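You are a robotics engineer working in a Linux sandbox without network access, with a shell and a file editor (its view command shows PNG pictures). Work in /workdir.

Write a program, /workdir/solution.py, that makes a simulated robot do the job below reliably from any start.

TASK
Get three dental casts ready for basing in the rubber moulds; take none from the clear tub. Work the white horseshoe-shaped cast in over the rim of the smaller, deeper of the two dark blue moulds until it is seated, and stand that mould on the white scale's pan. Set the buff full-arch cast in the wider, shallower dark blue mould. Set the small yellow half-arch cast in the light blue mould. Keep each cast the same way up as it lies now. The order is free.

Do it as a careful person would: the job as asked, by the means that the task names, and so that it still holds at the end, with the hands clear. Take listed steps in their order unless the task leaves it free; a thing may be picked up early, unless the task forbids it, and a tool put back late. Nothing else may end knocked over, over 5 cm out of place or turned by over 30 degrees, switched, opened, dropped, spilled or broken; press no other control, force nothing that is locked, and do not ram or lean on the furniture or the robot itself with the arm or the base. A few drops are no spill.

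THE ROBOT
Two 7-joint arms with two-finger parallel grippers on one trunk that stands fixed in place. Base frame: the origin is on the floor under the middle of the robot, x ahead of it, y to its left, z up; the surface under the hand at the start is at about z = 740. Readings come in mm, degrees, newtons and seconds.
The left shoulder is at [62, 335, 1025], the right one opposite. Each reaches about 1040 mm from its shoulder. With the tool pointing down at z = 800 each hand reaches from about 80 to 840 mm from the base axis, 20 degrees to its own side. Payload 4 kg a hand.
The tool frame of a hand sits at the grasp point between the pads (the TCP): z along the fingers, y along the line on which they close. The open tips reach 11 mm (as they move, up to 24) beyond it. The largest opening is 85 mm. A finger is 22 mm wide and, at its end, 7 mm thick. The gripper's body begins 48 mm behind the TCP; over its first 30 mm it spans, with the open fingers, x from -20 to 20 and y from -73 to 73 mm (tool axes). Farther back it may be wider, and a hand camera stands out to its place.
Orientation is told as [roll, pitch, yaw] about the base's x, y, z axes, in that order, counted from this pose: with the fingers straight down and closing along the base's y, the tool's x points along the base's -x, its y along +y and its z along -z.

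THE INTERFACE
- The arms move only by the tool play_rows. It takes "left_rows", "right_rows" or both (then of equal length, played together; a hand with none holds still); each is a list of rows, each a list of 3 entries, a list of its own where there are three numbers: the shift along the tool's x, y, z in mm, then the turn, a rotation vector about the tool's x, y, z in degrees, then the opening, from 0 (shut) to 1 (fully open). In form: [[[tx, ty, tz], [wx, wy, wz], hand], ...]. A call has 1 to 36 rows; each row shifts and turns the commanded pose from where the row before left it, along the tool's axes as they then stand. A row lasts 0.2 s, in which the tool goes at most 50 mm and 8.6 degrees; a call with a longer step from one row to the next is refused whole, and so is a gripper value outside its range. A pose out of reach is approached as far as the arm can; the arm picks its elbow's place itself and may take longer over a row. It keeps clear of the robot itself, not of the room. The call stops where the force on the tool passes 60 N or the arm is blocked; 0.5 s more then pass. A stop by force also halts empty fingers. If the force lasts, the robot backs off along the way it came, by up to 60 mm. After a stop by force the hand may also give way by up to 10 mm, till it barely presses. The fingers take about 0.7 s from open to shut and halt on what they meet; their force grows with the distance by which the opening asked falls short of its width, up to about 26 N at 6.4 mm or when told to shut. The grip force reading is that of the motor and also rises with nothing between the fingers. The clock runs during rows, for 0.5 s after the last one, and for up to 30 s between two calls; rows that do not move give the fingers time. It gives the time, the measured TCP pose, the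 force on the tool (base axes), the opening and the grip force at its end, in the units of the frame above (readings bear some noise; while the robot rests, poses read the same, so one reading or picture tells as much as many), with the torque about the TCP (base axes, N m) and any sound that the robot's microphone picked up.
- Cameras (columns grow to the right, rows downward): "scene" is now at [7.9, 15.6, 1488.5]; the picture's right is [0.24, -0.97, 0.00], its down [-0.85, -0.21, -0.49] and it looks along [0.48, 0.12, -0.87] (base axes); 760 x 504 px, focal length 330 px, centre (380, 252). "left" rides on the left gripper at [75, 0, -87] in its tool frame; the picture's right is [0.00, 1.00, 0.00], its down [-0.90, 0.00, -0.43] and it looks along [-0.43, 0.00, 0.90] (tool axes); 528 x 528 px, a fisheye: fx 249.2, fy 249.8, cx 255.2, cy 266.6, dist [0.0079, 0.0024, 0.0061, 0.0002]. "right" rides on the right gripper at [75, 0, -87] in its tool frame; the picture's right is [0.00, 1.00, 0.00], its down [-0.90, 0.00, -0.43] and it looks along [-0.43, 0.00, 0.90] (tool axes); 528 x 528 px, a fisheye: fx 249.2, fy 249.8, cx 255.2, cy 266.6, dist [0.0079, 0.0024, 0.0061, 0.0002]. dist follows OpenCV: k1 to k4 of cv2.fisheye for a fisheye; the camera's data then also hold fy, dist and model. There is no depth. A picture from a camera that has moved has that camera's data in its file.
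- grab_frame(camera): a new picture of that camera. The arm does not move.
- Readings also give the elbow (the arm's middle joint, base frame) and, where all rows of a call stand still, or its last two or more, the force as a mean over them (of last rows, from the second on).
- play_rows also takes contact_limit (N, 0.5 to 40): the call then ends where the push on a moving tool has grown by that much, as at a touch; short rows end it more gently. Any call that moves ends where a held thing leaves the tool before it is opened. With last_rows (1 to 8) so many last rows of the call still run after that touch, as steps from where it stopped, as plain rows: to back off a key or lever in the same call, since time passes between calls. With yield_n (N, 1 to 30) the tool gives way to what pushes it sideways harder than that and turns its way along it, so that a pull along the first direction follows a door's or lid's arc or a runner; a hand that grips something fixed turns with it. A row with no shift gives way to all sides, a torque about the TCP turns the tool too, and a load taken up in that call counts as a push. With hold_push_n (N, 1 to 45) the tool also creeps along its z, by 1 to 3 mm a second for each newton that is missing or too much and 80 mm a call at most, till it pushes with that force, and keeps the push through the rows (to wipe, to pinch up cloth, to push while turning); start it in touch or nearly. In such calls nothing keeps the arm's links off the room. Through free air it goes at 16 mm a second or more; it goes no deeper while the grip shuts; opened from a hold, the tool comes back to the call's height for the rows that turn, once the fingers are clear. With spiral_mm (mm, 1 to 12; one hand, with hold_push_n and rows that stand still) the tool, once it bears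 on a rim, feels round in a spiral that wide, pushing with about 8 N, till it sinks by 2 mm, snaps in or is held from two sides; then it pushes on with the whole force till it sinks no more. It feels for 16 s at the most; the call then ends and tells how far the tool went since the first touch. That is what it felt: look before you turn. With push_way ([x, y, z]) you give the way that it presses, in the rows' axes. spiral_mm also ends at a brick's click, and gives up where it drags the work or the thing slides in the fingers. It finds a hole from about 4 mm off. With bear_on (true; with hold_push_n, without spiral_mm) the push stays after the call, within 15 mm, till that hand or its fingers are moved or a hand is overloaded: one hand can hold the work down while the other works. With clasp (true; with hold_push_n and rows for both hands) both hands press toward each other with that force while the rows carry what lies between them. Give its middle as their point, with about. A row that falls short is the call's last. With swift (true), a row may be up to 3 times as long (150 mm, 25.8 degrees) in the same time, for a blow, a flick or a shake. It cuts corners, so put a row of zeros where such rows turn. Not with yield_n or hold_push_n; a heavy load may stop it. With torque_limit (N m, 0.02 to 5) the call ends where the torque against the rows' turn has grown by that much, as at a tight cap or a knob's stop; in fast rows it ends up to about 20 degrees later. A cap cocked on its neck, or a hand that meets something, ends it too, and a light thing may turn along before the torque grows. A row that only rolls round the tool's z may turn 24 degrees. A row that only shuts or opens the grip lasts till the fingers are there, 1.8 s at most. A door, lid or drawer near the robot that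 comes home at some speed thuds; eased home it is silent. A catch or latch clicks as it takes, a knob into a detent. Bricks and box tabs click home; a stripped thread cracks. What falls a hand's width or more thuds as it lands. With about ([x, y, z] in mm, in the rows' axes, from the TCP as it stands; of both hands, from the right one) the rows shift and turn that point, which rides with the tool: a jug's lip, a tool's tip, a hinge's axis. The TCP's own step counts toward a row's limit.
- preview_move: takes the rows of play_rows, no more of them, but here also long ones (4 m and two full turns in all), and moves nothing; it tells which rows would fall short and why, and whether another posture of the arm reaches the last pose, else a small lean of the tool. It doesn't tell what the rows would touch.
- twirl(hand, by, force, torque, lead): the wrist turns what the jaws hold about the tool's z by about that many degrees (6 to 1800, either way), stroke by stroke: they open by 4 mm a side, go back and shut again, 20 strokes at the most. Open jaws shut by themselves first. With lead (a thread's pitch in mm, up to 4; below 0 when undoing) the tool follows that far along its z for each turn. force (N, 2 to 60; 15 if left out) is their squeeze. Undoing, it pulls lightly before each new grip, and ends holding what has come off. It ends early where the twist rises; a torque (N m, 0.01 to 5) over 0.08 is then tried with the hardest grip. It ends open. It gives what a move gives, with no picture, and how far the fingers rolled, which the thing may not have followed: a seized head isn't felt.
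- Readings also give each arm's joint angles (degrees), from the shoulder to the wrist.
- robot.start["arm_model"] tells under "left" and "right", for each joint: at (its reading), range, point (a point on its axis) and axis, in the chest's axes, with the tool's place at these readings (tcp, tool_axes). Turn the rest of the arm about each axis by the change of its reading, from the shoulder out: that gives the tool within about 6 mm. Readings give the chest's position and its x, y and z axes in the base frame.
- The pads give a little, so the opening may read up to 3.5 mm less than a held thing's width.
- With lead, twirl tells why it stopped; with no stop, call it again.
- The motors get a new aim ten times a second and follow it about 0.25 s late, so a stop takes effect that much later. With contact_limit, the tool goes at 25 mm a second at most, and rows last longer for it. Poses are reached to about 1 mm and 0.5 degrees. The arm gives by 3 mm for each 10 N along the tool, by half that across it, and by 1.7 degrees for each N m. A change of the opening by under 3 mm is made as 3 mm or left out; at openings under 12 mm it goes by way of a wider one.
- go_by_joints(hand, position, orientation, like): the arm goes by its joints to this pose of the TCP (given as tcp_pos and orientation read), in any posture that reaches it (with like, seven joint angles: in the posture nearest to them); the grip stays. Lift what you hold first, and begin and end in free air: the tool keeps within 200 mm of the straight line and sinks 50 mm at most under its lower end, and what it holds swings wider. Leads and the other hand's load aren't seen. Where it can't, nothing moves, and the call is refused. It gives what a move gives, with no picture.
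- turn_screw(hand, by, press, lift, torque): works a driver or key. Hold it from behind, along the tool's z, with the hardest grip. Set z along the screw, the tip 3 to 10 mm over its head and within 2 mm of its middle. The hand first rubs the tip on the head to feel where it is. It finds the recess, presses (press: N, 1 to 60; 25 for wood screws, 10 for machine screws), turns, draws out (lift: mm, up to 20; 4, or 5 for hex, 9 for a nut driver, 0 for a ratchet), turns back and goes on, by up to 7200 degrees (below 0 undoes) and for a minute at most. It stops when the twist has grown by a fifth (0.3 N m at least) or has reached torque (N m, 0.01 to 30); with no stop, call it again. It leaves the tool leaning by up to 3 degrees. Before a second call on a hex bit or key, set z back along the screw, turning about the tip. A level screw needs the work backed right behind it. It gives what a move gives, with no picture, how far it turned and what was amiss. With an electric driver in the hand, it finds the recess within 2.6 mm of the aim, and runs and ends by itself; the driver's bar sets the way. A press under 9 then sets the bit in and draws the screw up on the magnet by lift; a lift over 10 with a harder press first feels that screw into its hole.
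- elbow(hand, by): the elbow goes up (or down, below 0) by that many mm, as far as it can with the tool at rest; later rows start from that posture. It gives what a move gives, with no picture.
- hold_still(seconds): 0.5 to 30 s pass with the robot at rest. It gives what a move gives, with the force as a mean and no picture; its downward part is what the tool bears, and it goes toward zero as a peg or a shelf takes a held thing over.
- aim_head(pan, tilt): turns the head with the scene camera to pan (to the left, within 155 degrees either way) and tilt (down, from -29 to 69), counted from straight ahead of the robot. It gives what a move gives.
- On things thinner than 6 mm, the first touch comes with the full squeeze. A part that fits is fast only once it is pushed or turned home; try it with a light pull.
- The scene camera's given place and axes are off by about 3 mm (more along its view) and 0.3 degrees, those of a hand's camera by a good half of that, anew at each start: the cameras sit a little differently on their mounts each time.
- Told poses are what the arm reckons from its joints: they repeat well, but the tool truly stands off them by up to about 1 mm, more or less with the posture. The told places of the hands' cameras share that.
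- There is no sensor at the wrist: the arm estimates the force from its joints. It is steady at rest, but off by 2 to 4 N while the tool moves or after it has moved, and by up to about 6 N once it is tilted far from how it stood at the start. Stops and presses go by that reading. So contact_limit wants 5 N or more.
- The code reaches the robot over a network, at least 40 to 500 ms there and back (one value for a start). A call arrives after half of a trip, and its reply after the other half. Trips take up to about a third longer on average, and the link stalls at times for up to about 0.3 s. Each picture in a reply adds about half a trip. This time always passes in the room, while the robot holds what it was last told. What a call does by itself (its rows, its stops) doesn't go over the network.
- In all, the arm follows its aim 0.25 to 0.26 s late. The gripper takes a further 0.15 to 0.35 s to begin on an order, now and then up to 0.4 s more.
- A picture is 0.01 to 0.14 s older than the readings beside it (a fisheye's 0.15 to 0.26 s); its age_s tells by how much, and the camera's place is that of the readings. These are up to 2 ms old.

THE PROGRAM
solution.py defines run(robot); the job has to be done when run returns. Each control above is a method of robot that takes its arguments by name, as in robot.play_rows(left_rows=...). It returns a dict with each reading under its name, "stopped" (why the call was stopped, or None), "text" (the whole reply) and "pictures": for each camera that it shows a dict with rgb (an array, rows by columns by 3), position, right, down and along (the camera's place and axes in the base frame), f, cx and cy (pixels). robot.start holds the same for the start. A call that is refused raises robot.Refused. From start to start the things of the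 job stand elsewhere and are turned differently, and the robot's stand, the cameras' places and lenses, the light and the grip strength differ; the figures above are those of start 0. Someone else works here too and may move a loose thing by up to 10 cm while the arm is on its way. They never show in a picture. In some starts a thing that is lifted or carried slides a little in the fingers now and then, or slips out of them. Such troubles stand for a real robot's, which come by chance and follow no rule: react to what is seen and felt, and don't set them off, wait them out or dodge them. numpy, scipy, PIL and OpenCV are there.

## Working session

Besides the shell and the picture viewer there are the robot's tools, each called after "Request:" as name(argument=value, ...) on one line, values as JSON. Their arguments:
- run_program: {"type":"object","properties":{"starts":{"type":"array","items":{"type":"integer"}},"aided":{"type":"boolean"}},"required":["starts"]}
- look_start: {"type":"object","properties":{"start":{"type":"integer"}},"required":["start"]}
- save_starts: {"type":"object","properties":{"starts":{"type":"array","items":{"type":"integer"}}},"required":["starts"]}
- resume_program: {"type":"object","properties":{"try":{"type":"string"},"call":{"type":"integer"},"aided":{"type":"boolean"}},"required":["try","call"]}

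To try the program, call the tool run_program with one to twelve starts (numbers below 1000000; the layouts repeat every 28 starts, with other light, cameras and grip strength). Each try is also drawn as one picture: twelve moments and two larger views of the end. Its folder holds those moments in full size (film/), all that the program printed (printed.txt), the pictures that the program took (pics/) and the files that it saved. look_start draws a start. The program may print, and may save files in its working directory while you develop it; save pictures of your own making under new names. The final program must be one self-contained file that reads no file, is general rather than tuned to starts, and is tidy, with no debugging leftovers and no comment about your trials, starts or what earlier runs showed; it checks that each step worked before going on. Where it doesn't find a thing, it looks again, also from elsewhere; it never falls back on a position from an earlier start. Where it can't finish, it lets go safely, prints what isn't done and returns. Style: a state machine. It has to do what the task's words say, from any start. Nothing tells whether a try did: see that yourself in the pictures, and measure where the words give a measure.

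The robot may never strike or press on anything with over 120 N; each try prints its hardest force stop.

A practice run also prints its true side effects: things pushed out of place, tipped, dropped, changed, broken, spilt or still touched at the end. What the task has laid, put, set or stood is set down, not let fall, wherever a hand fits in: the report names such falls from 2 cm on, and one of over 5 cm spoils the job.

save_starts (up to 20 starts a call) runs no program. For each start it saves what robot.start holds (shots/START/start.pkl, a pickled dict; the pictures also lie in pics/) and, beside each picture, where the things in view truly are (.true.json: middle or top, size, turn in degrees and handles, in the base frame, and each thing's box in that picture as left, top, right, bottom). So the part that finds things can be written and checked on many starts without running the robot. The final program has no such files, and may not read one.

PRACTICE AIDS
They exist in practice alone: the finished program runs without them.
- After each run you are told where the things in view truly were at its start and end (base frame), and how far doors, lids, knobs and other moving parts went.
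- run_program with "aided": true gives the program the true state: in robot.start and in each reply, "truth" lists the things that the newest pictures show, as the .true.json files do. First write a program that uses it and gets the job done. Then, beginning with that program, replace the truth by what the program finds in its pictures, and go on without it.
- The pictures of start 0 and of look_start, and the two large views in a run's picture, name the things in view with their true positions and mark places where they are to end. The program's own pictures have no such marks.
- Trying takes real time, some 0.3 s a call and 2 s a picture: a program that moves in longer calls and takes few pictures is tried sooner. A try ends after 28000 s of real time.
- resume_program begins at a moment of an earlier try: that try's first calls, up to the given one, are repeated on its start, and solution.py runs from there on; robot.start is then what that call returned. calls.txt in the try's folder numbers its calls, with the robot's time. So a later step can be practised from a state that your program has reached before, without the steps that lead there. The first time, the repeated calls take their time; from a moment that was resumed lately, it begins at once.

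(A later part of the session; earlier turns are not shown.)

```bash
cd /workdir && cat src/d_bench.py
```

```text
class Chart:
    """Several photos fused into one plan of the bench, to pick out places worth a closer comparison."""

    MIDDLE, HALF, DENSITY = (640.0, 120.0), 520.0, 0.5

    def __init__(self, photos, z, strip=slice(None)):
        self.patches = [Patch(photo, self.MIDDLE, z, self.HALF, self.DENSITY) for photo in photos]
        self.on_bench = np.zeros_like(self.patches[0].clear)
        self.on_bench[:, strip] = 1
        self.grid = self.patches[0]
        self.blue = self.fuse(lambda patch: patch.cue('blue').clip(0, 1))
        self.yellow = self.fuse(lambda patch: patch.cue('yellow').clip(0, 1))
        self.light = self.fuse(self.brightness)

    @classmethod
    def cells(cls, points):
        """The (column, row) of the plan for each point."""
        cells = (np.asarray(points)[..., :2] - cls.MIDDLE + cls.HALF) * cls.DENSITY
        return cells.round().astype(np.int32).clip(0, int(2 * cls.HALF * cls.DENSITY) - 1)

    def fuse(self, measure):
        weights = [patch.weight ** 2 for patch in self.patches]
        return sum(measure(patch) * w for patch, w in zip(self.patches, weights)) / (sum(weights) + 1e-3)

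    @staticmethod
    def brightness(patch):
        light = patch.rgb.mean(2)
        return light / np.percentile(light[patch.weight >= 0.3 * patch.weight.max()], 65)

    @staticmethod
    def corners(patch):
        """Strong where the shading changes in every direction, as on teeth, and not along lines."""
        light = np.log(patch.rgb.mean(2))
        light = np.clip(patch.mean(light, 1.5) - patch.mean(light, 6), -0.15, 0.15)
        return np.sqrt(cv2.cornerMinEigenVal(light, 9).clip(0))

    @staticmethod
    def green(patch):
        r, g, b = cv2.split(patch.blur(patch.rgb, 2))
        tint = np.log(g / np.sqrt(r * b))
        return (tint - patch.mean(tint, 40)).clip(0, 0.06) * patch.cue('ink').clip(0, 1)

    def peaks(self, field, spread, floor, count):
        field, found = self.grid.blur((field * self.on_bench).astype(np.float32), spread), []
        while len(found) < count:
            _, value, _, where = cv2.minMaxLoc(field)
            if value <= floor:
                break
            found.append(self.grid.corner + np.array(where) / self.DENSITY)
            cv2.circle(field, where, int(45 * self.DENSITY), 0, -1)
        return found

    def spots(self, shape):
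        if shape.cue == 'blue':
            return self.peaks(self.blue, 20, 0.15, 10)
        if shape.cue == 'yellow':
            return self.peaks(self.yellow, 14, 0.2, 10)
        marked = np.maximum(np.maximum(self.yellow, self.blue), self.light < 0.5)
        plain = 1 - cv2.dilate(marked.astype(np.float32), np.ones((5, 5)))
        if shape is SCALE:
            return self.peaks(self.fuse(self.green) * plain, 14, 0.001, 6)
        return self.peaks(self.fuse(self.corners) * plain, 16, 0.0, 10)


class Terrain:
    """Heights over the bench, also widened by two margins, and the cost of running points into them."""

    MARGINS = ((0, 40.0), (6, 6.0), (14, 1.5))
    # The bench lamp: left of this y and above this z it leans out from the wall, by up to so much.
    LAMP_SIDE, LAMP_LOW, LAMP_REACH = 245.0, 955.0, 162.0

    def __init__(self, heights, wall):
        discs = [cv2.getStructuringElement(cv2.MORPH_ELLIPSE, (2 * int(mm * Chart.DENSITY) + 1,) * 2)
                 for mm, _ in self.MARGINS]
        self.layers = np.dstack([cv2.dilate(heights, disc) for disc in discs]) + BENCH
        self.weights = np.array([weight for _, weight in self.MARGINS])
        self.wall = wall

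    def under(self, points):
        columns, rows = Chart.cells(points).T
        return self.layers[rows, columns]

    def covers(self, points):
        """Whether any of the points is over something other than the bare bench."""
        return bool((self.under(points)[:, 1] > BENCH).any())

    def clash(self, points):
        tops = self.under(points)
        depth = np.clip((tops - points[:, 2:] + 2) / 10, 0, 1) * (tops > BENCH)
        x, y, z = points.T
        lamp = (y > self.LAMP_SIDE) & (x > self.wall - np.minimum(0.75 * (z - self.LAMP_LOW), self.LAMP_REACH))
        return float(self.weights @ (depth.max(0) + 0.02 * depth.sum(0))) + 100.0 * lamp.any()


class Room:
    """What is known of the bench: the poses of the job's things and the clutter around them."""

    TUB_RADIUS, TUB_HEIGHT = 88.0, 70.0

    def __init__(self):
        self.poses = {}
        self.lying = {shape: shape for shape in (SCALE, *MOULDS, *CASTS)}   # which way up each was last seen
        self.ruled_out = []
        self.tub = self.clutter = self.strip = None

    def study(self, photos):
        """Finds the clutter, and every thing of the job that the photos show."""
        self.strip = self.find_strip(Chart(photos, BENCH))
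        self.tub = self.find_tub(Chart(photos, BENCH + 40, self.strip))
        self.clutter = self.carve(photos)
        self.clutter[:, :self.strip.start + 3] = 0
        self.clutter[:, self.strip.stop:] = 1000
        if self.tub is not None:
            cv2.circle(self.clutter, Chart.cells(self.tub).tolist(), int(self.TUB_RADIUS * Chart.DENSITY),
                       self.TUB_HEIGHT, -1)
        chart, known = Chart(photos, BENCH + 15, self.strip), self.poses
        seated = {task.thing: relative(known[task.target], known[task.thing]) for task in TASKS if self.in_place(task)}
        self.poses, self.lying = {}, {shape: shape for shape in self.lying}
        for group in ((SCALE,), MOULDS, CASTS):
            for task in TASKS:
                if task.thing in group and task.target in MOULDS and task.target in self.poses:
                    if self.spot_inside(task.thing, task.target, photos) and task.thing in seated:
                        self.poses[task.thing] = compose(self.poses[task.target], seated[task.thing])
            fits = [(score / shape.least_score, shape, pose) for shape in group if shape not in self.poses
                    for pose, score in self.candidates(shape, photos, chart, known.get(shape))]
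            for _, shape, pose in sorted(fits, key=lambda fit: -fit[0]):
                if shape not in self.poses and self.vacant(shape, pose):
                    self.poses[shape] = pose
            if SCALE in known:      # what is set on the scale may hide its display
                self.poses.setdefault(SCALE, known[SCALE])
        for cast in [cast for cast in CASTS if cast in self.poses and not self.well_fitted(cast)]:
            self.spot_leaning(cast, photos, self.props(cast))
        for cast in [cast for cast in CASTS if cast not in self.poses]:
            self.spot_leaning(cast, photos, MOULDS)

    def candidates(self, shape, photos, chart, last_seen=None):
        spots = chart.spots(shape) + ([] if last_seen is None else [last_seen[:2]])
        fits = [identify(lying, photos, [*spot, self.footing(shape, spot), 0.0])
                for spot in spots if not self.in_tub(spot) for lying in (shape, *shape.tumbles)]
        return [(pose, score) for pose, score in fits if score > SURE * shape.least_score and not self.in_tub(pose)
                and not any(shape is wrong and gap(pose, where) < 20 for wrong, where in self.ruled_out)]

    def spot(self, shape, photo):
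        """Measures a thing in a close photo, also if it has been moved a little. Tells whether it was there."""
        for base in MOULDS:
            if self.lying[shape] is base.perch:
                return self.spot(base, photo)
        inside = shape is WHITE and DEEP in self.props(WHITE) and self.spot_inside(WHITE, DEEP, [photo])
        found = inside or self.spot_around(shape, photo)
        if shape not in CASTS or (found and self.well_fitted(shape)):
            return found
        return self.spot_leaning(shape, [photo], self.props(shape)) or found

    def well_fitted(self, cast):
        """Whether a model stands for the way this cast lies: it is in its seat, or it has one for every way."""
        return bool(cast.tumbles) or any(task.thing is cast and self.in_place(task) for task in TASKS)

    def spot_around(self, shape, photo):
        """Fits a thing at its known place, or else nearby. Tells whether it was there."""
        guess = self.poses[shape]
        lying, pose, score = recognise(shape, photo, [*guess[:2], self.footing(shape, guess), 0.0], 16)
        if score < SURE * shape.least_score:
            fits = [fit for fit in self.candidates(shape, [photo], Chart([photo], BENCH + 15, self.strip), guess)
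                    if self.vacant(shape, fit[0]) and gap(fit[0], guess) < 135]
            if not fits:
                return False
            rough = max(fits, key=lambda fit: fit[1])[0]
            lying, pose, score = recognise(shape, photo, [*rough[:2], self.footing(shape, rough), 0.0], 10)
        if score > shape.least_score:
            self.shift(shape, pose, lying)
        return score > shape.least_score

    def spot_leaning(self, cast, photos, bases):
        """Finds a cast that leans on one of these moulds by the rim that it hides. Tells whether it does."""
        taken = [lying for other, lying in self.lying.items() if other is not cast]
        for base in bases:
            if base in MOULDS and base in self.poses and base.perch not in taken:
                pose = self.poses[base]
                views = [overhang(base, photo, pose) for photo in best_views(base, photos, pose)[:2]]
                views = [view for view in views if view is not None]
                if views:
                    middle, outer = np.mean(views, 0)
                    self.shift(cast, compose(pose, [*middle, 0, bearing(outer)]), base.perch)
                    return True
        return False

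    def spot_inside(self, cast, base, photos):
        """Measures a cast against the blue of its mould. Tells whether it was there."""
        for photo in best_views(base, photos, self.poses[base])[:2]:
            frame, _ = locate(base, photo, self.poses[base], 10, 5)
            mouth = base.placed(frame, at_height(0.88 * base.outline, base.rim))
            pose, score = locate(cast.silhouette, photo.within(mouth), raised(frame, base.floor), 16)
            if score > cast.silhouette.least_score:
                self.shift(cast, compose(self.poses[base], relative(frame, pose)))
                return True
        return False

    def shift(self, shape, pose, lying=None):
        """Notes a thing's new pose and how it lies; what stands in or on it goes along."""
        for rider in self.riders(shape):
            self.poses[rider] = compose(pose, relative(self.poses[shape], self.poses[rider]))
        self.poses[shape], self.lying[shape] = pose, lying or shape

    def riders(self, shape):
        direct = [task.thing for task in TASKS if task.target is shape and self.in_place(task)]
        direct += [cast for cast, lying in self.lying.items() if lying is shape.perch]
        return direct + [rider for thing in direct for rider in self.riders(thing)]

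    def in_place(self, task):
        if not {task.thing, task.target} <= set(self.poses) or self.lying[task.thing] is not task.thing:
            return False
        pose, base = self.poses[task.thing], self.poses[task.target]
        level = abs(pose[2] - base[2] - task.target.floor) < 2
        return level and task.target.spans(base, task.target.bed, task.thing.hull(pose))

    def props(self, shape):
        """The moulds, or the scale, that this thing lies partly in or on."""
        points = shape.hull(self.poses[shape])
        bases = (SCALE,) + (MOULDS if shape in CASTS else ())
        return tuple(base for base in bases if base in self.poses
                     and any(base.spans(self.poses[base], 0.96 * base.outline, [point]) for point in points))

    def in_tub(self, point):
        return self.tub is not None and gap(point, self.tub) < self.TUB_RADIUS

    def vacant(self, shape, pose):
        group = MOULDS if shape in MOULDS else CASTS if shape in CASTS else ()
        return all(gap(pose, self.poses[other]) > 30 for other in group if other is not shape and other in self.poses)

    def footing(self, shape, point):
        """The height at which this thing would stand at that place."""
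        z = BENCH
        for base in () if shape is SCALE else (SCALE,) + (MOULDS if shape in CASTS else ()):
            if base in self.poses and base.spans(self.poses[base], base.outline, [point]):
                z = max(z, self.poses[base][2] + base.floor)
        return z

    @staticmethod
    def find_tub(chart):
        """The tub is the one heap of yellow scraps with something light blue among them."""
        cyan = chart.fuse(lambda patch: patch.cue('cyan').clip(0, 1))
        yellow, cyan = chart.grid.blur(chart.yellow, 35), chart.grid.blur(cyan, 35)
        heap = chart.peaks(yellow * ((cyan > 0.08 * yellow) & (cyan < 0.8 * yellow)), 10, 0.25, 1)
        return heap[0] if heap else None

    @staticmethod
    def find_strip(chart):
        """The plan's columns from the bench's front edge to the wall: both are long, straight steps in brightness."""
        (near, right), (middle, left), (far, _) = Chart.cells([(180, -250), (640, 420), (1080, 0)])
        light = cv2.medianBlur(np.log(chart.light[right:left] + 0.05).astype(np.float32), 5)
        rise = np.median(light[:, 6:] - light[:, :-6], axis=0)
        return slice(near + 3 + int(rise[near:middle].argmax()), middle + 3 + int(rise[middle:far].argmin()))

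    @staticmethod
    def carve(photos):
        """A cell counts as filled up to the height at which all photos still show something dark and not blue."""
        heights = np.zeros((int(Chart.HALF * Chart.DENSITY),) * 2, np.float32)
        grounded = None
        for z in (18, 30, 42, 54, 66, 80, 95, 115, 135):
            dark, seen = 0.0, 0.0
            for photo in photos:
                patch = Patch(photo, Chart.MIDDLE, BENCH + z - 7, Chart.HALF, Chart.DENSITY / 2)
                red, blue, top = patch.rgb[..., 0], patch.rgb[..., 2], patch.rgb.max(2)
                around = cv2.medianBlur(top.astype(np.uint8), 45)
                dark += ((top < 0.66 * around) & (blue - red < 0.35 * blue + 6)) * patch.clear
                seen += patch.clear
            grounded = dark > 0.45 * seen if grounded is None else grounded
            filled = cv2.medianBlur((grounded & (dark > 0.81 * seen) & (seen >= 2)).astype(np.uint8), 3)
            for contour in cv2.findContours(filled, cv2.RETR_EXTERNAL, cv2.CHAIN_APPROX_SIMPLE)[0]:
                if 6 < cv2.contourArea(contour):
                    cv2.fillPoly(heights, [cv2.convexHull(contour) if z > 42 else contour], z)
        return cv2.resize(heights, None, fx=2, fy=2, interpolation=cv2.INTER_NEAREST)

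    def heights(self, *left_out):
        heights = self.clutter.copy()
        for shape, pose in self.poses.items():
            if shape is not SCALE:
                near = cv2.circle(np.zeros_like(heights), Chart.cells(pose).tolist(),
                                  int(shape.radius * Chart.DENSITY), 1, -1)
                heights[(near > 0) & (heights < 45)] = 0
        left_out += tuple(rider for shape in left_out if shape is not SCALE for rider in self.riders(shape))
        for shape, pose in self.poses.items():
            if shape not in left_out:
                cover = cv2.fillConvexPoly(np.zeros_like(heights), cv2.convexHull(Chart.cells(shape.hull(pose))), 1)
                heights = np.maximum(heights, cover * np.float32(pose[2] + shape.height - BENCH))
        return heights

    def terrain(self, *left_out):
        return Terrain(self.heights(*left_out), Chart.MIDDLE[0] - Chart.HALF + self.strip.stop / Chart.DENSITY)

    def free_spots(self, thing, arms, count):
        """Clear places on the bench to set a thing down for a new grip, best first."""
        bare = (self.heights(thing) == 0).astype(np.uint8)
        bare[:, :self.strip.start] = 0
        clearance = cv2.distanceTransform(bare, cv2.DIST_L2, 5) / Chart.DENSITY
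        ranked = []
        for point in itertools.product(range(360, 700, 20), range(-160, 340, 20)):
            column, row = Chart.cells(point)
            if clearance[row, column] > thing.radius + 20:
                reach = max(gap(point, arm.shoulder) for arm in arms)
                ranked.append((min(clearance[row, column], 100) - 0.25 * abs(reach - 660), point))
        spots = []
        for _, point in sorted(ranked, reverse=True):
            if all(gap(point, spot) > 70 for spot in spots):
                spots.append(point)
        return spots[:count]
```

```bash
cd /workdir && cat src/c_vision.py src/e_arm.py; cat dev/t21.py; cat dev/hook.py; cat dev/sum.py
```

```text
# ---------------------------------------------------------------- seeing

def hand_boxes(opening):
    """The fingers and the palm as boxes in the tool frame: (x, y, z) ranges."""
    tip, half = tip_reach(opening), opening / 2
    boxes = []
    for side in (1, -1):
        boxes += [((-11, 11), (side * half, side * (half + 7)), (tip - 12, tip)),
                  ((-11, 11), (side * half, side * (half + 14)), (tip - 38, tip - 12)),
                  ((-20, 20), (side * (half - 4), side * (half + 31)), (tip - 70, tip - 42))]
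    return boxes + [((-22, 22), (-50, 50), (-78, -58))]


def box_points(box, pitch):
    axes = [np.linspace(a, b, int(abs(b - a) / pitch) + 2) for a, b in box]
    return np.stack(np.meshgrid(*axes), -1).reshape(-1, 3)


class Photo:
    """A picture with the mask of what is neither the robot's own hand nor outside the lens."""

    def __init__(self, pic, arm=None):
        self.pic = pic
        self.eye = np.array(pic['position'], float)
        self.rgb = pic['rgb'].astype(np.float32)
        self.clear = np.zeros(self.rgb.shape[:2], np.uint8)
        if arm is None:
            self.clear[3:-3, 3:-3] = 255
            return
        cv2.circle(self.clear, (round(pic['cx']), round(pic['cy'])), round(1.12 * pic['f']), 255, -1)
        self.clear[round(pic['cy'] + 0.56 * pic['f']):] = 0
        for box in hand_boxes(arm.width):
            corners = project(pic, arm.tcp + box_points(box, 12) @ arm.axes.T)
            cv2.fillConvexPoly(self.clear, cv2.convexHull(corners.round().astype(np.int32)), 0)
        self.clear = cv2.erode(self.clear, np.ones((7, 7), np.uint8))

    def cover(self, points):
        hull = cv2.convexHull(project(self.pic, points).clip(-2000, 3000).round().astype(np.int32))
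        return cv2.fillConvexPoly(np.zeros_like(self.clear), hull, 255)

    def masked(self, mask):
        photo = copy.copy(self)
        photo.clear = self.clear & mask
        return photo

    def within(self, points):
        """The same photo with only the solid that these points span left clear."""
        return self.masked(self.cover(points))

    def without(self, points):
        """The same photo with the solid that these points span masked out."""
        return self.masked(~cv2.dilate(self.cover(points), np.ones((9, 9), np.uint8)))


class Patch:
    """A square of a photo, resampled as it falls on a level plane: columns along x, rows along y."""

    def __init__(self, photo, middle, z, half, density):
        self.eye, self.z, self.density = photo.eye, z, density
        self.size = int(2 * half * density)
        self.corner = np.array(middle[:2], float) - half
        x, y = np.meshgrid(*(c + np.arange(self.size) / density for c in self.corner))
        uv = project(photo.pic, np.stack([x, y, np.full_like(x, z)], -1)).astype(np.float32)
        self.rgb = cv2.remap(photo.rgb, uv, None, cv2.INTER_CUBIC).clip(1, 255)
        self.clear = cv2.remap(photo.clear, uv, None, cv2.INTER_NEAREST).astype(np.float32) / 255
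        depth = self.eye[2] - z
        spread = (x - self.eye[0]) ** 2 + (y - self.eye[1]) ** 2 + depth ** 2
        self.weight = (self.clear * photo.pic['f'] * depth / spread).astype(np.float32)

    def blur(self, image, mm):
        return cv2.GaussianBlur(image, (0, 0), mm * self.density)

    def mean(self, image, mm):
        """The local mean over the clear pixels."""
        return self.blur(image * self.clear, mm) / (self.blur(self.clear, mm) + 1e-4)

    def cue(self, kind):
        """How much each pixel speaks for a colour, for print or for a raised detail: -1 to 1."""
        light = np.log(self.rgb.mean(2))
        if kind == 'relief':
            return np.tanh((self.mean(light, 0.5) - self.mean(light, 2.5)) / 0.06)
        if kind == 'ink':
            paper = cv2.morphologyEx(self.mean(light, 1.5), cv2.MORPH_CLOSE, np.ones((int(40 * self.density),) * 2))
            return np.clip((paper - self.mean(light, 0.7) - 0.11) / 0.07, -1, 1)
        r, g, b = cv2.split(self.blur(self.rgb, 0.5))
        blue, yellow = (b - r) / (b + r + 10), (g - b) / (g + b + 10)
        if kind == 'cyan':
            return np.clip(((g - r) / (g + r + 10) - 0.17) / 0.08, -1, 1)
        if kind == 'pale':
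            return np.clip((0.2 - blue) / 0.15, -1, 1)
        grey = (np.abs(blue) < 0.2) & (self.clear > 0)
        if grey.sum() < 50:
            grey = np.ones_like(grey)
        if kind == 'blue':
            return np.clip((blue - np.median(blue[grey]) - 0.15) / 0.1, -1, 1)
        return np.clip((yellow - np.median(yellow[grey]) - 0.06) / 0.05, -1, 1)

    def pixels(self, points):
        ray = points - self.eye
        spot = self.eye[:2] + ray[:, :2] * ((self.z - self.eye[2]) / ray[:, 2])[:, None]
        return (spot - self.corner) * self.density

    def draw(self, shape, pose):
        """The shape at pose (x, y, z of its foot, yaw) as this patch would show it."""
        pixels = (16 * self.pixels(shape.placed(pose))).round().astype(np.int32)
        image = np.full((self.size, self.size), 128, np.uint8)
        for part, shade in shape.parts:
            cv2.fillConvexPoly(image, cv2.convexHull(pixels[part]), int(128 + 127 * shade), cv2.LINE_AA, 4)
        return image.astype(np.float32) - 128

    def edges(self, image):
        return image - self.blur(image, 3.0)


def climb(merit, start, steps, halvings=3):
    """Pattern search for the greatest merit."""
    best, value = np.array(start, float), merit(start)
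    for scale_down in range(halvings + 1):
        for _ in range(12):
            before = value
            for move in np.diag(steps)[np.nonzero(steps)] / 2 ** scale_down:
                for trial in (best + move, best - move):
                    trial_value = merit(trial)
                    if trial_value > value:
                        best, value = trial, trial_value
                        break
            if value == before:
                break
    return best


def best_views(shape, photos, pose):
    """The photos, three at most, that show a thing at this place most sharply."""
    z = pose[2] + 0.6 * shape.height
    views = [(float(Patch(photo, pose, z, shape.radius + 15, 0.2).weight.mean()), photo) for photo in photos]
    views.sort(key=lambda view: -view[0])
    return [photo for weight, photo in views[:3] if weight > 0.4 * views[0][0]]


def locate(shape, photo, guess, shift, swing=None, density=1.5, free_height=False):
    """Fits the shape within `shift` mm and `swing` degrees of the guess. Gives its pose and a score up to 1."""
    guess = np.array(guess, float)
    if swing is None:
        guess[3], swing = shape.yaws
    margin = int(shift * density)
    half = shape.radius + 0.6 * shape.height + 8 + shift
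    patch = Patch(photo, guess, guess[2] + 0.6 * shape.height, half, density)
    cue = patch.cue(shape.cue)
    cue = (cue - patch.mean(cue, 8.0)) * patch.weight
    field = patch.edges(cue)

    def merit(pose):
        return float(np.vdot(patch.draw(shape, pose), field))

    starts = []
    core = np.s_[margin:patch.size - margin]
    for yaw in guess[3] + np.arange(-swing, swing + 1, min(7.5, 350 / shape.radius)):
        pose = np.array([*guess[:3], yaw])
        _, value, _, where = cv2.minMaxLoc(cv2.matchTemplate(field, patch.draw(shape, pose)[core, core], cv2.TM_CCORR))
        pose[:2] += (np.array(where) - margin) / density
        starts.append((value, pose))
    starts.sort(key=lambda start: -start[0])
    rivals = [pose for _, pose in starts if abs(wrap(pose[3] - starts[0][1][3])) > 25][:1]
    fits = [climb(merit, pose, [1.0, 1.0, 0.0, 3.0]) for pose in [starts[0][1]] + rivals]
    pose = max(fits, key=merit)
    if free_height:
        ray = (pose[:3] + [0, 0, 0.6 * shape.height] - patch.eye)
        ray = np.append(ray / ray[2], 0.0)
        fits = [climb(merit, pose + dz * ray, [0.5, 0.5, 0.0, 1.0], 1) for dz in np.arange(-10, 10.1, 2)]
        pose = max(fits, key=lambda fit: merit(fit) * (1 - abs(fit[2] - guess[2]) / 60))
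    pose[3] = wrap(pose[3])
    drawn = patch.edges(patch.draw(shape, pose))
    seen = max(np.vdot(np.abs(drawn), patch.weight), 0.4 * np.abs(drawn).sum() * patch.weight.max(), 1e-6)
    return pose, float(np.vdot(drawn, cue) / seen)


def legibility(shape, photo, pose):
    """How dark the fine strokes are at the place where the thing bears its number."""
    ends = shape.placed(pose, shape.label)
    patch = Patch(photo, ends.mean(0), ends[0, 2], 18, 2.0)
    strokes = cv2.morphologyEx(patch.blur(np.log(patch.rgb.mean(2)), 0.45), cv2.MORPH_BLACKHAT, np.ones((9, 9)))
    strip = cv2.line(np.zeros_like(patch.clear), *patch.pixels(ends).round().astype(int).tolist(), 1, 9) * patch.clear
    return float(strokes[strip > 0].mean()) if strip.sum() > 100 else None


def recognise(shape, photo, guess, shift):
    """Fits each way in which the thing can lie, and gives the best with its pose and score."""
    upright = shape, *locate(shape, photo, guess, shift)
    if not shape.tumbles:
        return upright
    strokes = legibility(shape, photo, upright[1])
    number_in_view = 0.0 if strokes is None else np.clip(7 * (strokes - 0.042), -0.2, 0.12)
    rival = max(((lying, *locate(lying, photo, guess, shift)) for lying in shape.tumbles), key=lambda fit: fit[2])
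    return rival if rival[2] > upright[2] + number_in_view else upright


def overhang(mould, photo, guess):
    """Where something pale lies across a mould's rim: its middles over the mouth and over the rim, if there is any."""
    pose, score = locate(mould, photo, guess, 10, 5)
    patch = Patch(photo, pose, pose[2] + mould.rim, mould.radius + 8, 1.5)
    light = patch.rgb.mean(2)
    pale = (patch.cue('pale') > 0) & (patch.clear > 0) & (light > 0.3 * np.percentile(light, 90))
    corners = [patch.pixels(mould.placed(pose, at_height(0.98 * mould.outline, mould.rim))).round().astype(np.int32)]
    blank = np.zeros(pale.shape, np.uint8)
    rim, mouth = cv2.polylines(blank.copy(), corners, True, 1), cv2.fillPoly(blank, corners, 1)
    pale = cv2.erode(pale.astype(np.uint8), np.ones((7, 7)))
    if score < mould.least_score or (pale * rim).sum() < 14 * patch.density:
        return None
    middles = [np.argwhere(pale * mask).mean(0)[::-1] / patch.density for mask in (mouth, rim)]
    return turn(patch.corner + middles - pose[:2], -pose[3])


def identify(shape, photos, guess):
    """Looks for the shape around the guess in the photos that show that place best, and averages what they tell."""
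    views = best_views(shape, photos, guess)
    fits = [locate(shape, photo, guess, 30, density=0.75) for photo in views[:2]]
    pose, score = max(fits, key=lambda fit: fit[1], default=(np.array(guess, float), 0.0))
    if score < shape.least_score or len(views) == 1:
        return pose, score
    fits = sorted((locate(shape, photo, pose, 10, 5) for photo in views), key=lambda fit: -fit[1])
    offsets = [relative(pose, fit) for fit, score in fits if score >= 0.7 * fits[0][1]] or [np.zeros(4)]
    return compose(pose, np.mean(offsets, 0)), (fits[0][1] + fits[1][1]) / 2

# ---------------------------------------------------------------- moving

class Setback(Exception):
    """A step did not work out."""


REAR_BOXES = [((-38, 38), (-45, 45), (-150, -80)),    # the gripper's base
              ((38, 96), (-14, 14), (-114, -82)),     # the hand camera
              ((-45, 78), (-47, 47), (-190, -150)),   # the wrist's vision module
              ((-50, 50), (-50, 50), (-360, -190))]   # the wrist


@functools.lru_cache(None)
def hand_points(opening):
    return np.vstack([box_points(box, 11) for box in hand_boxes(opening)] + [box_points(box, 30) for box in REAR_BOXES])


def hand_at(pose, opening):
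    """Points that fill the hand at this pose."""
    return pose[:3] + hand_points(round(opening)) @ tool_axes(*pose[3:]).T


def excess(value, limit, unit_size):
    return (max(value - limit, 0.0) / unit_size) ** 2


class Arm:
    UPPER, FORE, HAND = 420.8, 314.4, 310.0
    LEVEL = np.diag([-1.0, 1.0, -1.0])
    FULL = 85.0

    def __init__(self, robot, side):
        self.robot, self.side = robot, side
        self.sign = 1 if side == 'left' else -1
        self.shoulder = np.array([60.0, 330.0 * self.sign, 1025.0])
        self.rest = np.array([340.0, 470.0 * self.sign, 1000.0, 26.5 * self.sign, 0.0])
        self.opening = self.FULL
        self.lost = False       # whether the load has left the fingers since they last moved
        self.read(robot.start)

    def read(self, reply):
        self.tcp = np.array(reply[self.side + '_tcp_pos'], float)
        self.axes = Rotation.from_euler('xyz', reply[self.side + '_orientation'], degrees=True).as_matrix() @ self.LEVEL
        self.width = float(reply[self.side + '_grip_width'])
        self.joints = reply[self.side + '_joint angles']
        self.pose = np.array([*self.tcp, bearing(self.axes[:, 1]) + 90, np.degrees(np.arcsin(self.axes[2, 0]))])

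    def strain(self, pose):
        """What this pose costs the arm with its elbow up: infinite out of reach, at a joint limit or a singularity."""
        axes = tool_axes(*pose[3:])
        wrist = pose[:3] - self.HAND * axes[:, 2] - self.shoulder
        span = np.linalg.norm(wrist)
        if not 250 < span < 727:
            return np.inf
        lift = np.arcsin(wrist[2] / span) + np.arccos((self.UPPER ** 2 + span ** 2 - self.FORE ** 2)
                                                      / (2 * self.UPPER * span))
        out = wrist[:2] / np.hypot(*wrist[:2])
        forearm = (wrist - self.UPPER * np.array([*(np.cos(lift) * out), np.sin(lift)])) / self.FORE
        fx, fy, fz = forearm @ axes
        bend = np.degrees(np.arccos(np.clip(fz, -1, 1)))
        spin = abs(np.degrees(np.arctan2(fy, fx)))
        twist = np.degrees(np.arccos(np.clip([-out[1], out[0], 0] @ axes @ [fy, -fx, 0] / np.hypot(fx, fy), -1, 1)))
        if not 12 < bend < 112 or spin > 166 or twist > 105:
            return np.inf
        across = -self.sign * pose[1]
        return (excess(span, 695, 14) + excess(-bend, -32, 7) + excess(spin, 115, 22) + excess(twist, 55, 20)
                + excess(across, 240, 30))

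    def facing(self, pose):
        """The pose with its heading counted so that the wrist never turns through its stop."""
        azimuth = bearing(pose[:2] - self.shoulder[:2])
        return np.array([*pose[:3], azimuth + wrap(pose[3] - azimuth), pose[4]])

    def between(self, poses, mm, degrees):
        """Evenly spaced poses along straight legs, without the first."""
        steps = []
        for a, b in zip(poses, poses[1:]):
            a, b = self.facing(a), self.facing(b)
            count = int(max(np.linalg.norm(b[:3] - a[:3]) / mm, np.linalg.norm(b[3:] - a[3:]) / degrees)) + 1
            steps += list(np.linspace(a, b, count + 1)[1:])
        return steps

    def play(self, rows, **limits):
        for first in range(0, len(rows), 36):
            reply = self.robot.play_rows(**{self.side + '_rows': rows[first:first + 36]}, **limits)
            self.read(reply)
            if reply['stopped']:
                self.lost |= 'left the tool' in reply['stopped'] and self.opening == 0
                return reply['stopped']
        return None

    def still(self, count):
        return [[[0.0] * 3, [0.0] * 3, self.opening / self.FULL] for _ in range(count)]

    def rows(self, poses, step):
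        rows, tcp, axes = [], self.tcp, self.axes
        for pose in self.between([self.pose, *poses], step, 7.5):
            turned = tool_axes(*pose[3:])
            rotation = Rotation.from_matrix(axes.T @ turned).as_rotvec(degrees=True)
            rows.append([((pose[:3] - tcp) @ axes).tolist(), rotation.tolist(), self.opening / self.FULL])
            tcp, axes = pose[:3], turned
        return rows

    def go(self, *poses, step=40.0):
        """Moves through the poses in free air and comes to rest at the last."""
        stopped = self.play(self.rows(poses, step) + self.still(1))
        if stopped and self.opening > 0 and 'left the tool' in stopped:
            stopped = self.play(self.rows(poses[-1:], step) + self.still(1))
        if stopped:
            raise Setback(f'the {self.side} arm was stopped: {stopped}')
        if np.linalg.norm(self.tcp - poses[-1][:3]) > 12 or abs(wrap(self.pose[3] - poses[-1][3])) > 6:
            raise Setback(f'the {self.side} arm fell short of its goal')

    def feel(self, pose, force):
        """Moves slowly toward the pose till something pushes back. Gives how far above it the hand ended."""
        self.play(self.rows([pose], 4.0), contact_limit=force)
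        return self.tcp[2] - pose[2]

    def set_opening(self, opening):
        self.opening, self.lost = min(opening, self.FULL), False
        self.play(self.still(2))

    def contorted(self):
        return self.joints[1] < 0 or self.joints[5] < 5 or abs(self.joints[2]) > 100 or abs(self.joints[4]) > 120

    def home(self):
        """Goes to the rest pose by the joints, which also restores the elbow-up posture."""
        orientation = Rotation.from_matrix(tool_axes(*self.rest[3:]) @ self.LEVEL).as_euler('xyz', degrees=True)
        self.read(self.robot.go_by_joints(hand=self.side, position=self.rest[:3].tolist(),
                                          orientation=orientation.tolist(), like=[-self.rest[3], 15, 0, 100, 0, 65, 0]))

    def photo(self):
        return Photo(self.robot.grab_frame(camera=self.side)['pictures'][self.side], self)

import types; exec(open('dev/main.py').read())
from scipy.spatial import ConvexHull, cKDTree
def dense(pts):
    h=ConvexHull(pts); lo,hi=pts.min(0),pts.max(0); g=box_points(list(zip(lo,hi)),1.0); return g[(g@h.equations[:,:3].T+h.equations[:,3]).max(1)<0.3]
ears=np.vstack([dense(LIGHT.points[p]) for p,_ in LIGHT.parts[1:]]); T=cKDTree(ears)
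for seat in TASKS[0].seats:
  for hold in YELLOW.holds:
    for flip in (0,180):
        out=[]
        for tilt in (0,10,18,25,35):
            g=Grip(None,YELLOW,hold,flip,tilt); s=np.array([seat[0],seat[1],4,seat[2]]); h=raised(g.hand_for(s),g.fall(LIGHT))
            d=[]
            for op in (hold.width,hold.width+8):
                P=np.vstack([box_points(b,2) for b in hand_boxes(op)[:6]]); d.append(T.query(h[:3]+P@tool_axes(*h[3:]).T)[0].min())
            out.append('t%d %.0f/%.0f fall %.0f'%(tilt,*d,g.fall(LIGHT)))
        print(seat[2],hold.direction,flip,' | '.join(out))
  print('cast to ears',T.query(np.vstack([dense(YELLOW.placed(s)[p]) for p,_ in YELLOW.parts[:2]])+[0,0,12])[0].min(), 'cast to wall',min(cv2.pointPolygonTest(LIGHT.outline.astype(np.float32),tuple(p[:2]),True) for p in YELLOW.hull(s).tolist()))


# ======== development hook
import pickle, time, sys
_TN={WHITE:'white lower cast',BUFF:'buff upper cast',YELLOW:'numbered yellow part cast',DEEP:'medium base former',WIDE:'large base former',LIGHT:'small base former',SCALE:'kitchen scale pan'}
_T={}; _LOG=[]; _out=open('log.txt','w'); _S={'t':0}
def _p(*a):
    print(*[np.round(x,1).tolist() if isinstance(x,np.ndarray) else round(float(x),2) if isinstance(x,(float,np.floating)) else x for x in a],file=_out,flush=True)
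def _tp(sh):
    sh=[s for s in _TN if s.name==sh.name][0]; t=_T.get(_TN[sh])
    if t is None: return None
    return np.array([*(np.array(t['top'][:2])+turn([0,-104],t['yaw'])),740,t['yaw']]) if sh is SCALE else np.array([*t['centre'][:2],t['foot_top_z'][0],t['yaw']],float)
def _err(sh,p):
    t=_tp(sh)
    if t is None: return ''
    e=p-t; e[3]=wrap(e[3]); return 'err %s tilt %s'%(np.round(e,1).tolist(),_T[_TN[[s for s in _TN if s.name==sh.name][0]]].get('tilt'))
class _R:
    def __init__(s,r): s.r=r; s.start=r.start; s.Refused=r.Refused; s.n=0
    def __getattr__(s,k):
        def f(**a):
            rep=getattr(s.r,k)(**a); s.n+=1; _S['t']=rep.get('time_s',_S['t']); _S['n']=s.n
            _S['rep']=rep
            if k=='grab_frame':
                for t in rep.get('truth',[]): _T[t['name']]=t
            if rep.get('stopped') and 'as much as was asked' not in rep['stopped']: _p('   STOP',s.n,rep['stopped'][:90])
            return rep
        return f
_locate=locate
def locate(shape,photo,guess,shift,*a,**k):
    p,s=_locate(shape,photo,guess,shift,*a,**k)
    if shift<30 and not _S.get('quiet') and shape.name!='leaning cast':
        shape.roll or _p('    see',_S['n'],shape.name,'HAND' if k.get('free_height') else '',p,s,_err(shape,p))
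        _LOG.append(('fit',shape.name,photo.pic,np.packbits(photo.clear>0),np.array(guess),p,s,_tp(shape),k.get('free_height')))
    return p,s
_rec=recognise
def recognise(shape,*a):
    r=_rec(shape,*a)
    if r[0].roll or (shape is YELLOW and _T.get(_TN[YELLOW],{}).get('tilt',0)>30): _p('  !! lying',r[0].roll,r[1],r[2],_err(shape,r[1]))
    return r
_sl=Room.spot_leaning
def _l(self,cast,*a):
    r=_sl(self,cast,*a)
    if r: _p('  !! leaning',cast.name,self.poses[cast],_err(cast,self.poses[cast]))
    return r
Room.spot_leaning=_l
_study=Room.study
def _st(self,photos):
    _S['quiet']=1; _study(self,photos); _S['quiet']=0; _LOG.append(('survey',[(p.pic,np.packbits(p.clear>0)) for p in photos],dict(_T)))
    _p('    study',' '.join('%s:%s'%(sh.name[:4],'none' if sh not in self.poses else self.poses[sh].round().astype(int).tolist() if _tp(sh) is None else round(gap(self.poses[sh],_tp(sh)))) for sh in _TN),'tub',self.tub)
Room.study=_st
_plan=Planner.plan
def _pl(*a):
    t=time.process_time(); m=_plan(*a)
    _p('    plan',a[1].thing.name,'none' if not m else '%s: %s tilt %d dir %s cost %.1f -> %s %s cpu %.1f'%(m.grip.thing.name,m.grip.arm.side,m.grip.tilt,'%d/%d'%(m.grip.hold.direction,m.grip.hold.low),m.cost,m.target and m.target.name,(m.seat if m.release is None else m.release).round().tolist(),time.process_time()-t)); return m
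Planner.plan=_pl
_route=route
def route(arm,goal,terrain,grip=None):
    w=_route(arm,goal,terrain,grip); c=max(terrain.clash(grip.points(p) if grip else hand_at(p,arm.opening)) for p in arm.between([arm.pose,*w],18,12))
    if c>7 or (grip and w[1][2]>max(goal[2],arm.pose[2])+5): _p('    route clash',c,'via',w[1],'goal',goal)
    return w
_feel=Arm.feel
def _f(self,pose,force):
    r=_feel(self,pose,force); _p('    feel',force,'left',r,'F',np.array(_S['rep'][self.side+'_ft_force']),'w',self.width,'touch' if _S['rep']['stopped'] else ''); return r
Arm.feel=_f
_so=Arm.set_opening
def _o(self,o):
    _so(self,o)
    if o==0: _p('    shut',self.width,_S['rep'][self.side+'_gripper_force'])
Arm.set_opening=_o
def _wrap(name):
    f=getattr(Job,name)
    def g(self):
        a=self.arm
        _p(name,_S.get('n'),'t',round(_S['t']),*(('w',a.width,'j',[round(j) for j in a.joints]) if a and name in('grasp','carry','verify','recover') else ()))
        try: return f(self)
        except Exception as e: _p('  !!',repr(e)); raise
    setattr(Job,name,g)
for _n in 'survey approach turn_over grasp refind carry lower verify press recover finish'.split(): _wrap(_n)
def run(robot):
    try: Job(_R(robot)).run()
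    finally:
        import gzip; pickle.dump(_LOG,gzip.open('log.pkl.gz','wb',3))
import sys,glob,re
# compact digest of logs
for d in sorted(sum((glob.glob('runs/'+a) for a in sys.argv[1:]),[]),key=lambda d:(d[:8],int(d.split('start')[1]))):
    print('==',d)
    for l in open(d+'/log.txt'):
        l=l.rstrip()
        m=re.search(r'\] (-?[\d.]+) err \[(.*)\] tilt (\S+)',l)
        if l.strip().startswith('see'):
            if m:
                e=[float(x) for x in m.group(2).split(',')]
                if abs(e[0])>5 or abs(e[1])>5 or abs(e[2])>6 or abs(e[3])>8 or float(m.group(1))<0.22 or m.group(3) not in ('None','0','1','2','3','4','5','6'): print(l)
            elif float(l.split()[-1])<0.22: print(l)
        elif 'plan' in l: print('  ',re.sub(r'plan \w+ \w+ | cpu.*| cast| mould','',l).strip())
        elif 'study' in l:
            v=re.findall(r':(\w+)',l)
            if any(x=='none' or int(x)>6 for x in v) or 'tub None' in l: print(l)
        elif 'feel' in l:
            f,left=int(l.split()[1]),float(l.split()[3])
            if (f==9 and left>1.5) or (f==7 and left>7) or (f>=10 and not 6<left<10): print(l)
        elif 'route' in l:
            if float(l.split()[2])>7: print(l)
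        elif any(k in l for k in ('!!','finish')): print(l[:150])
```

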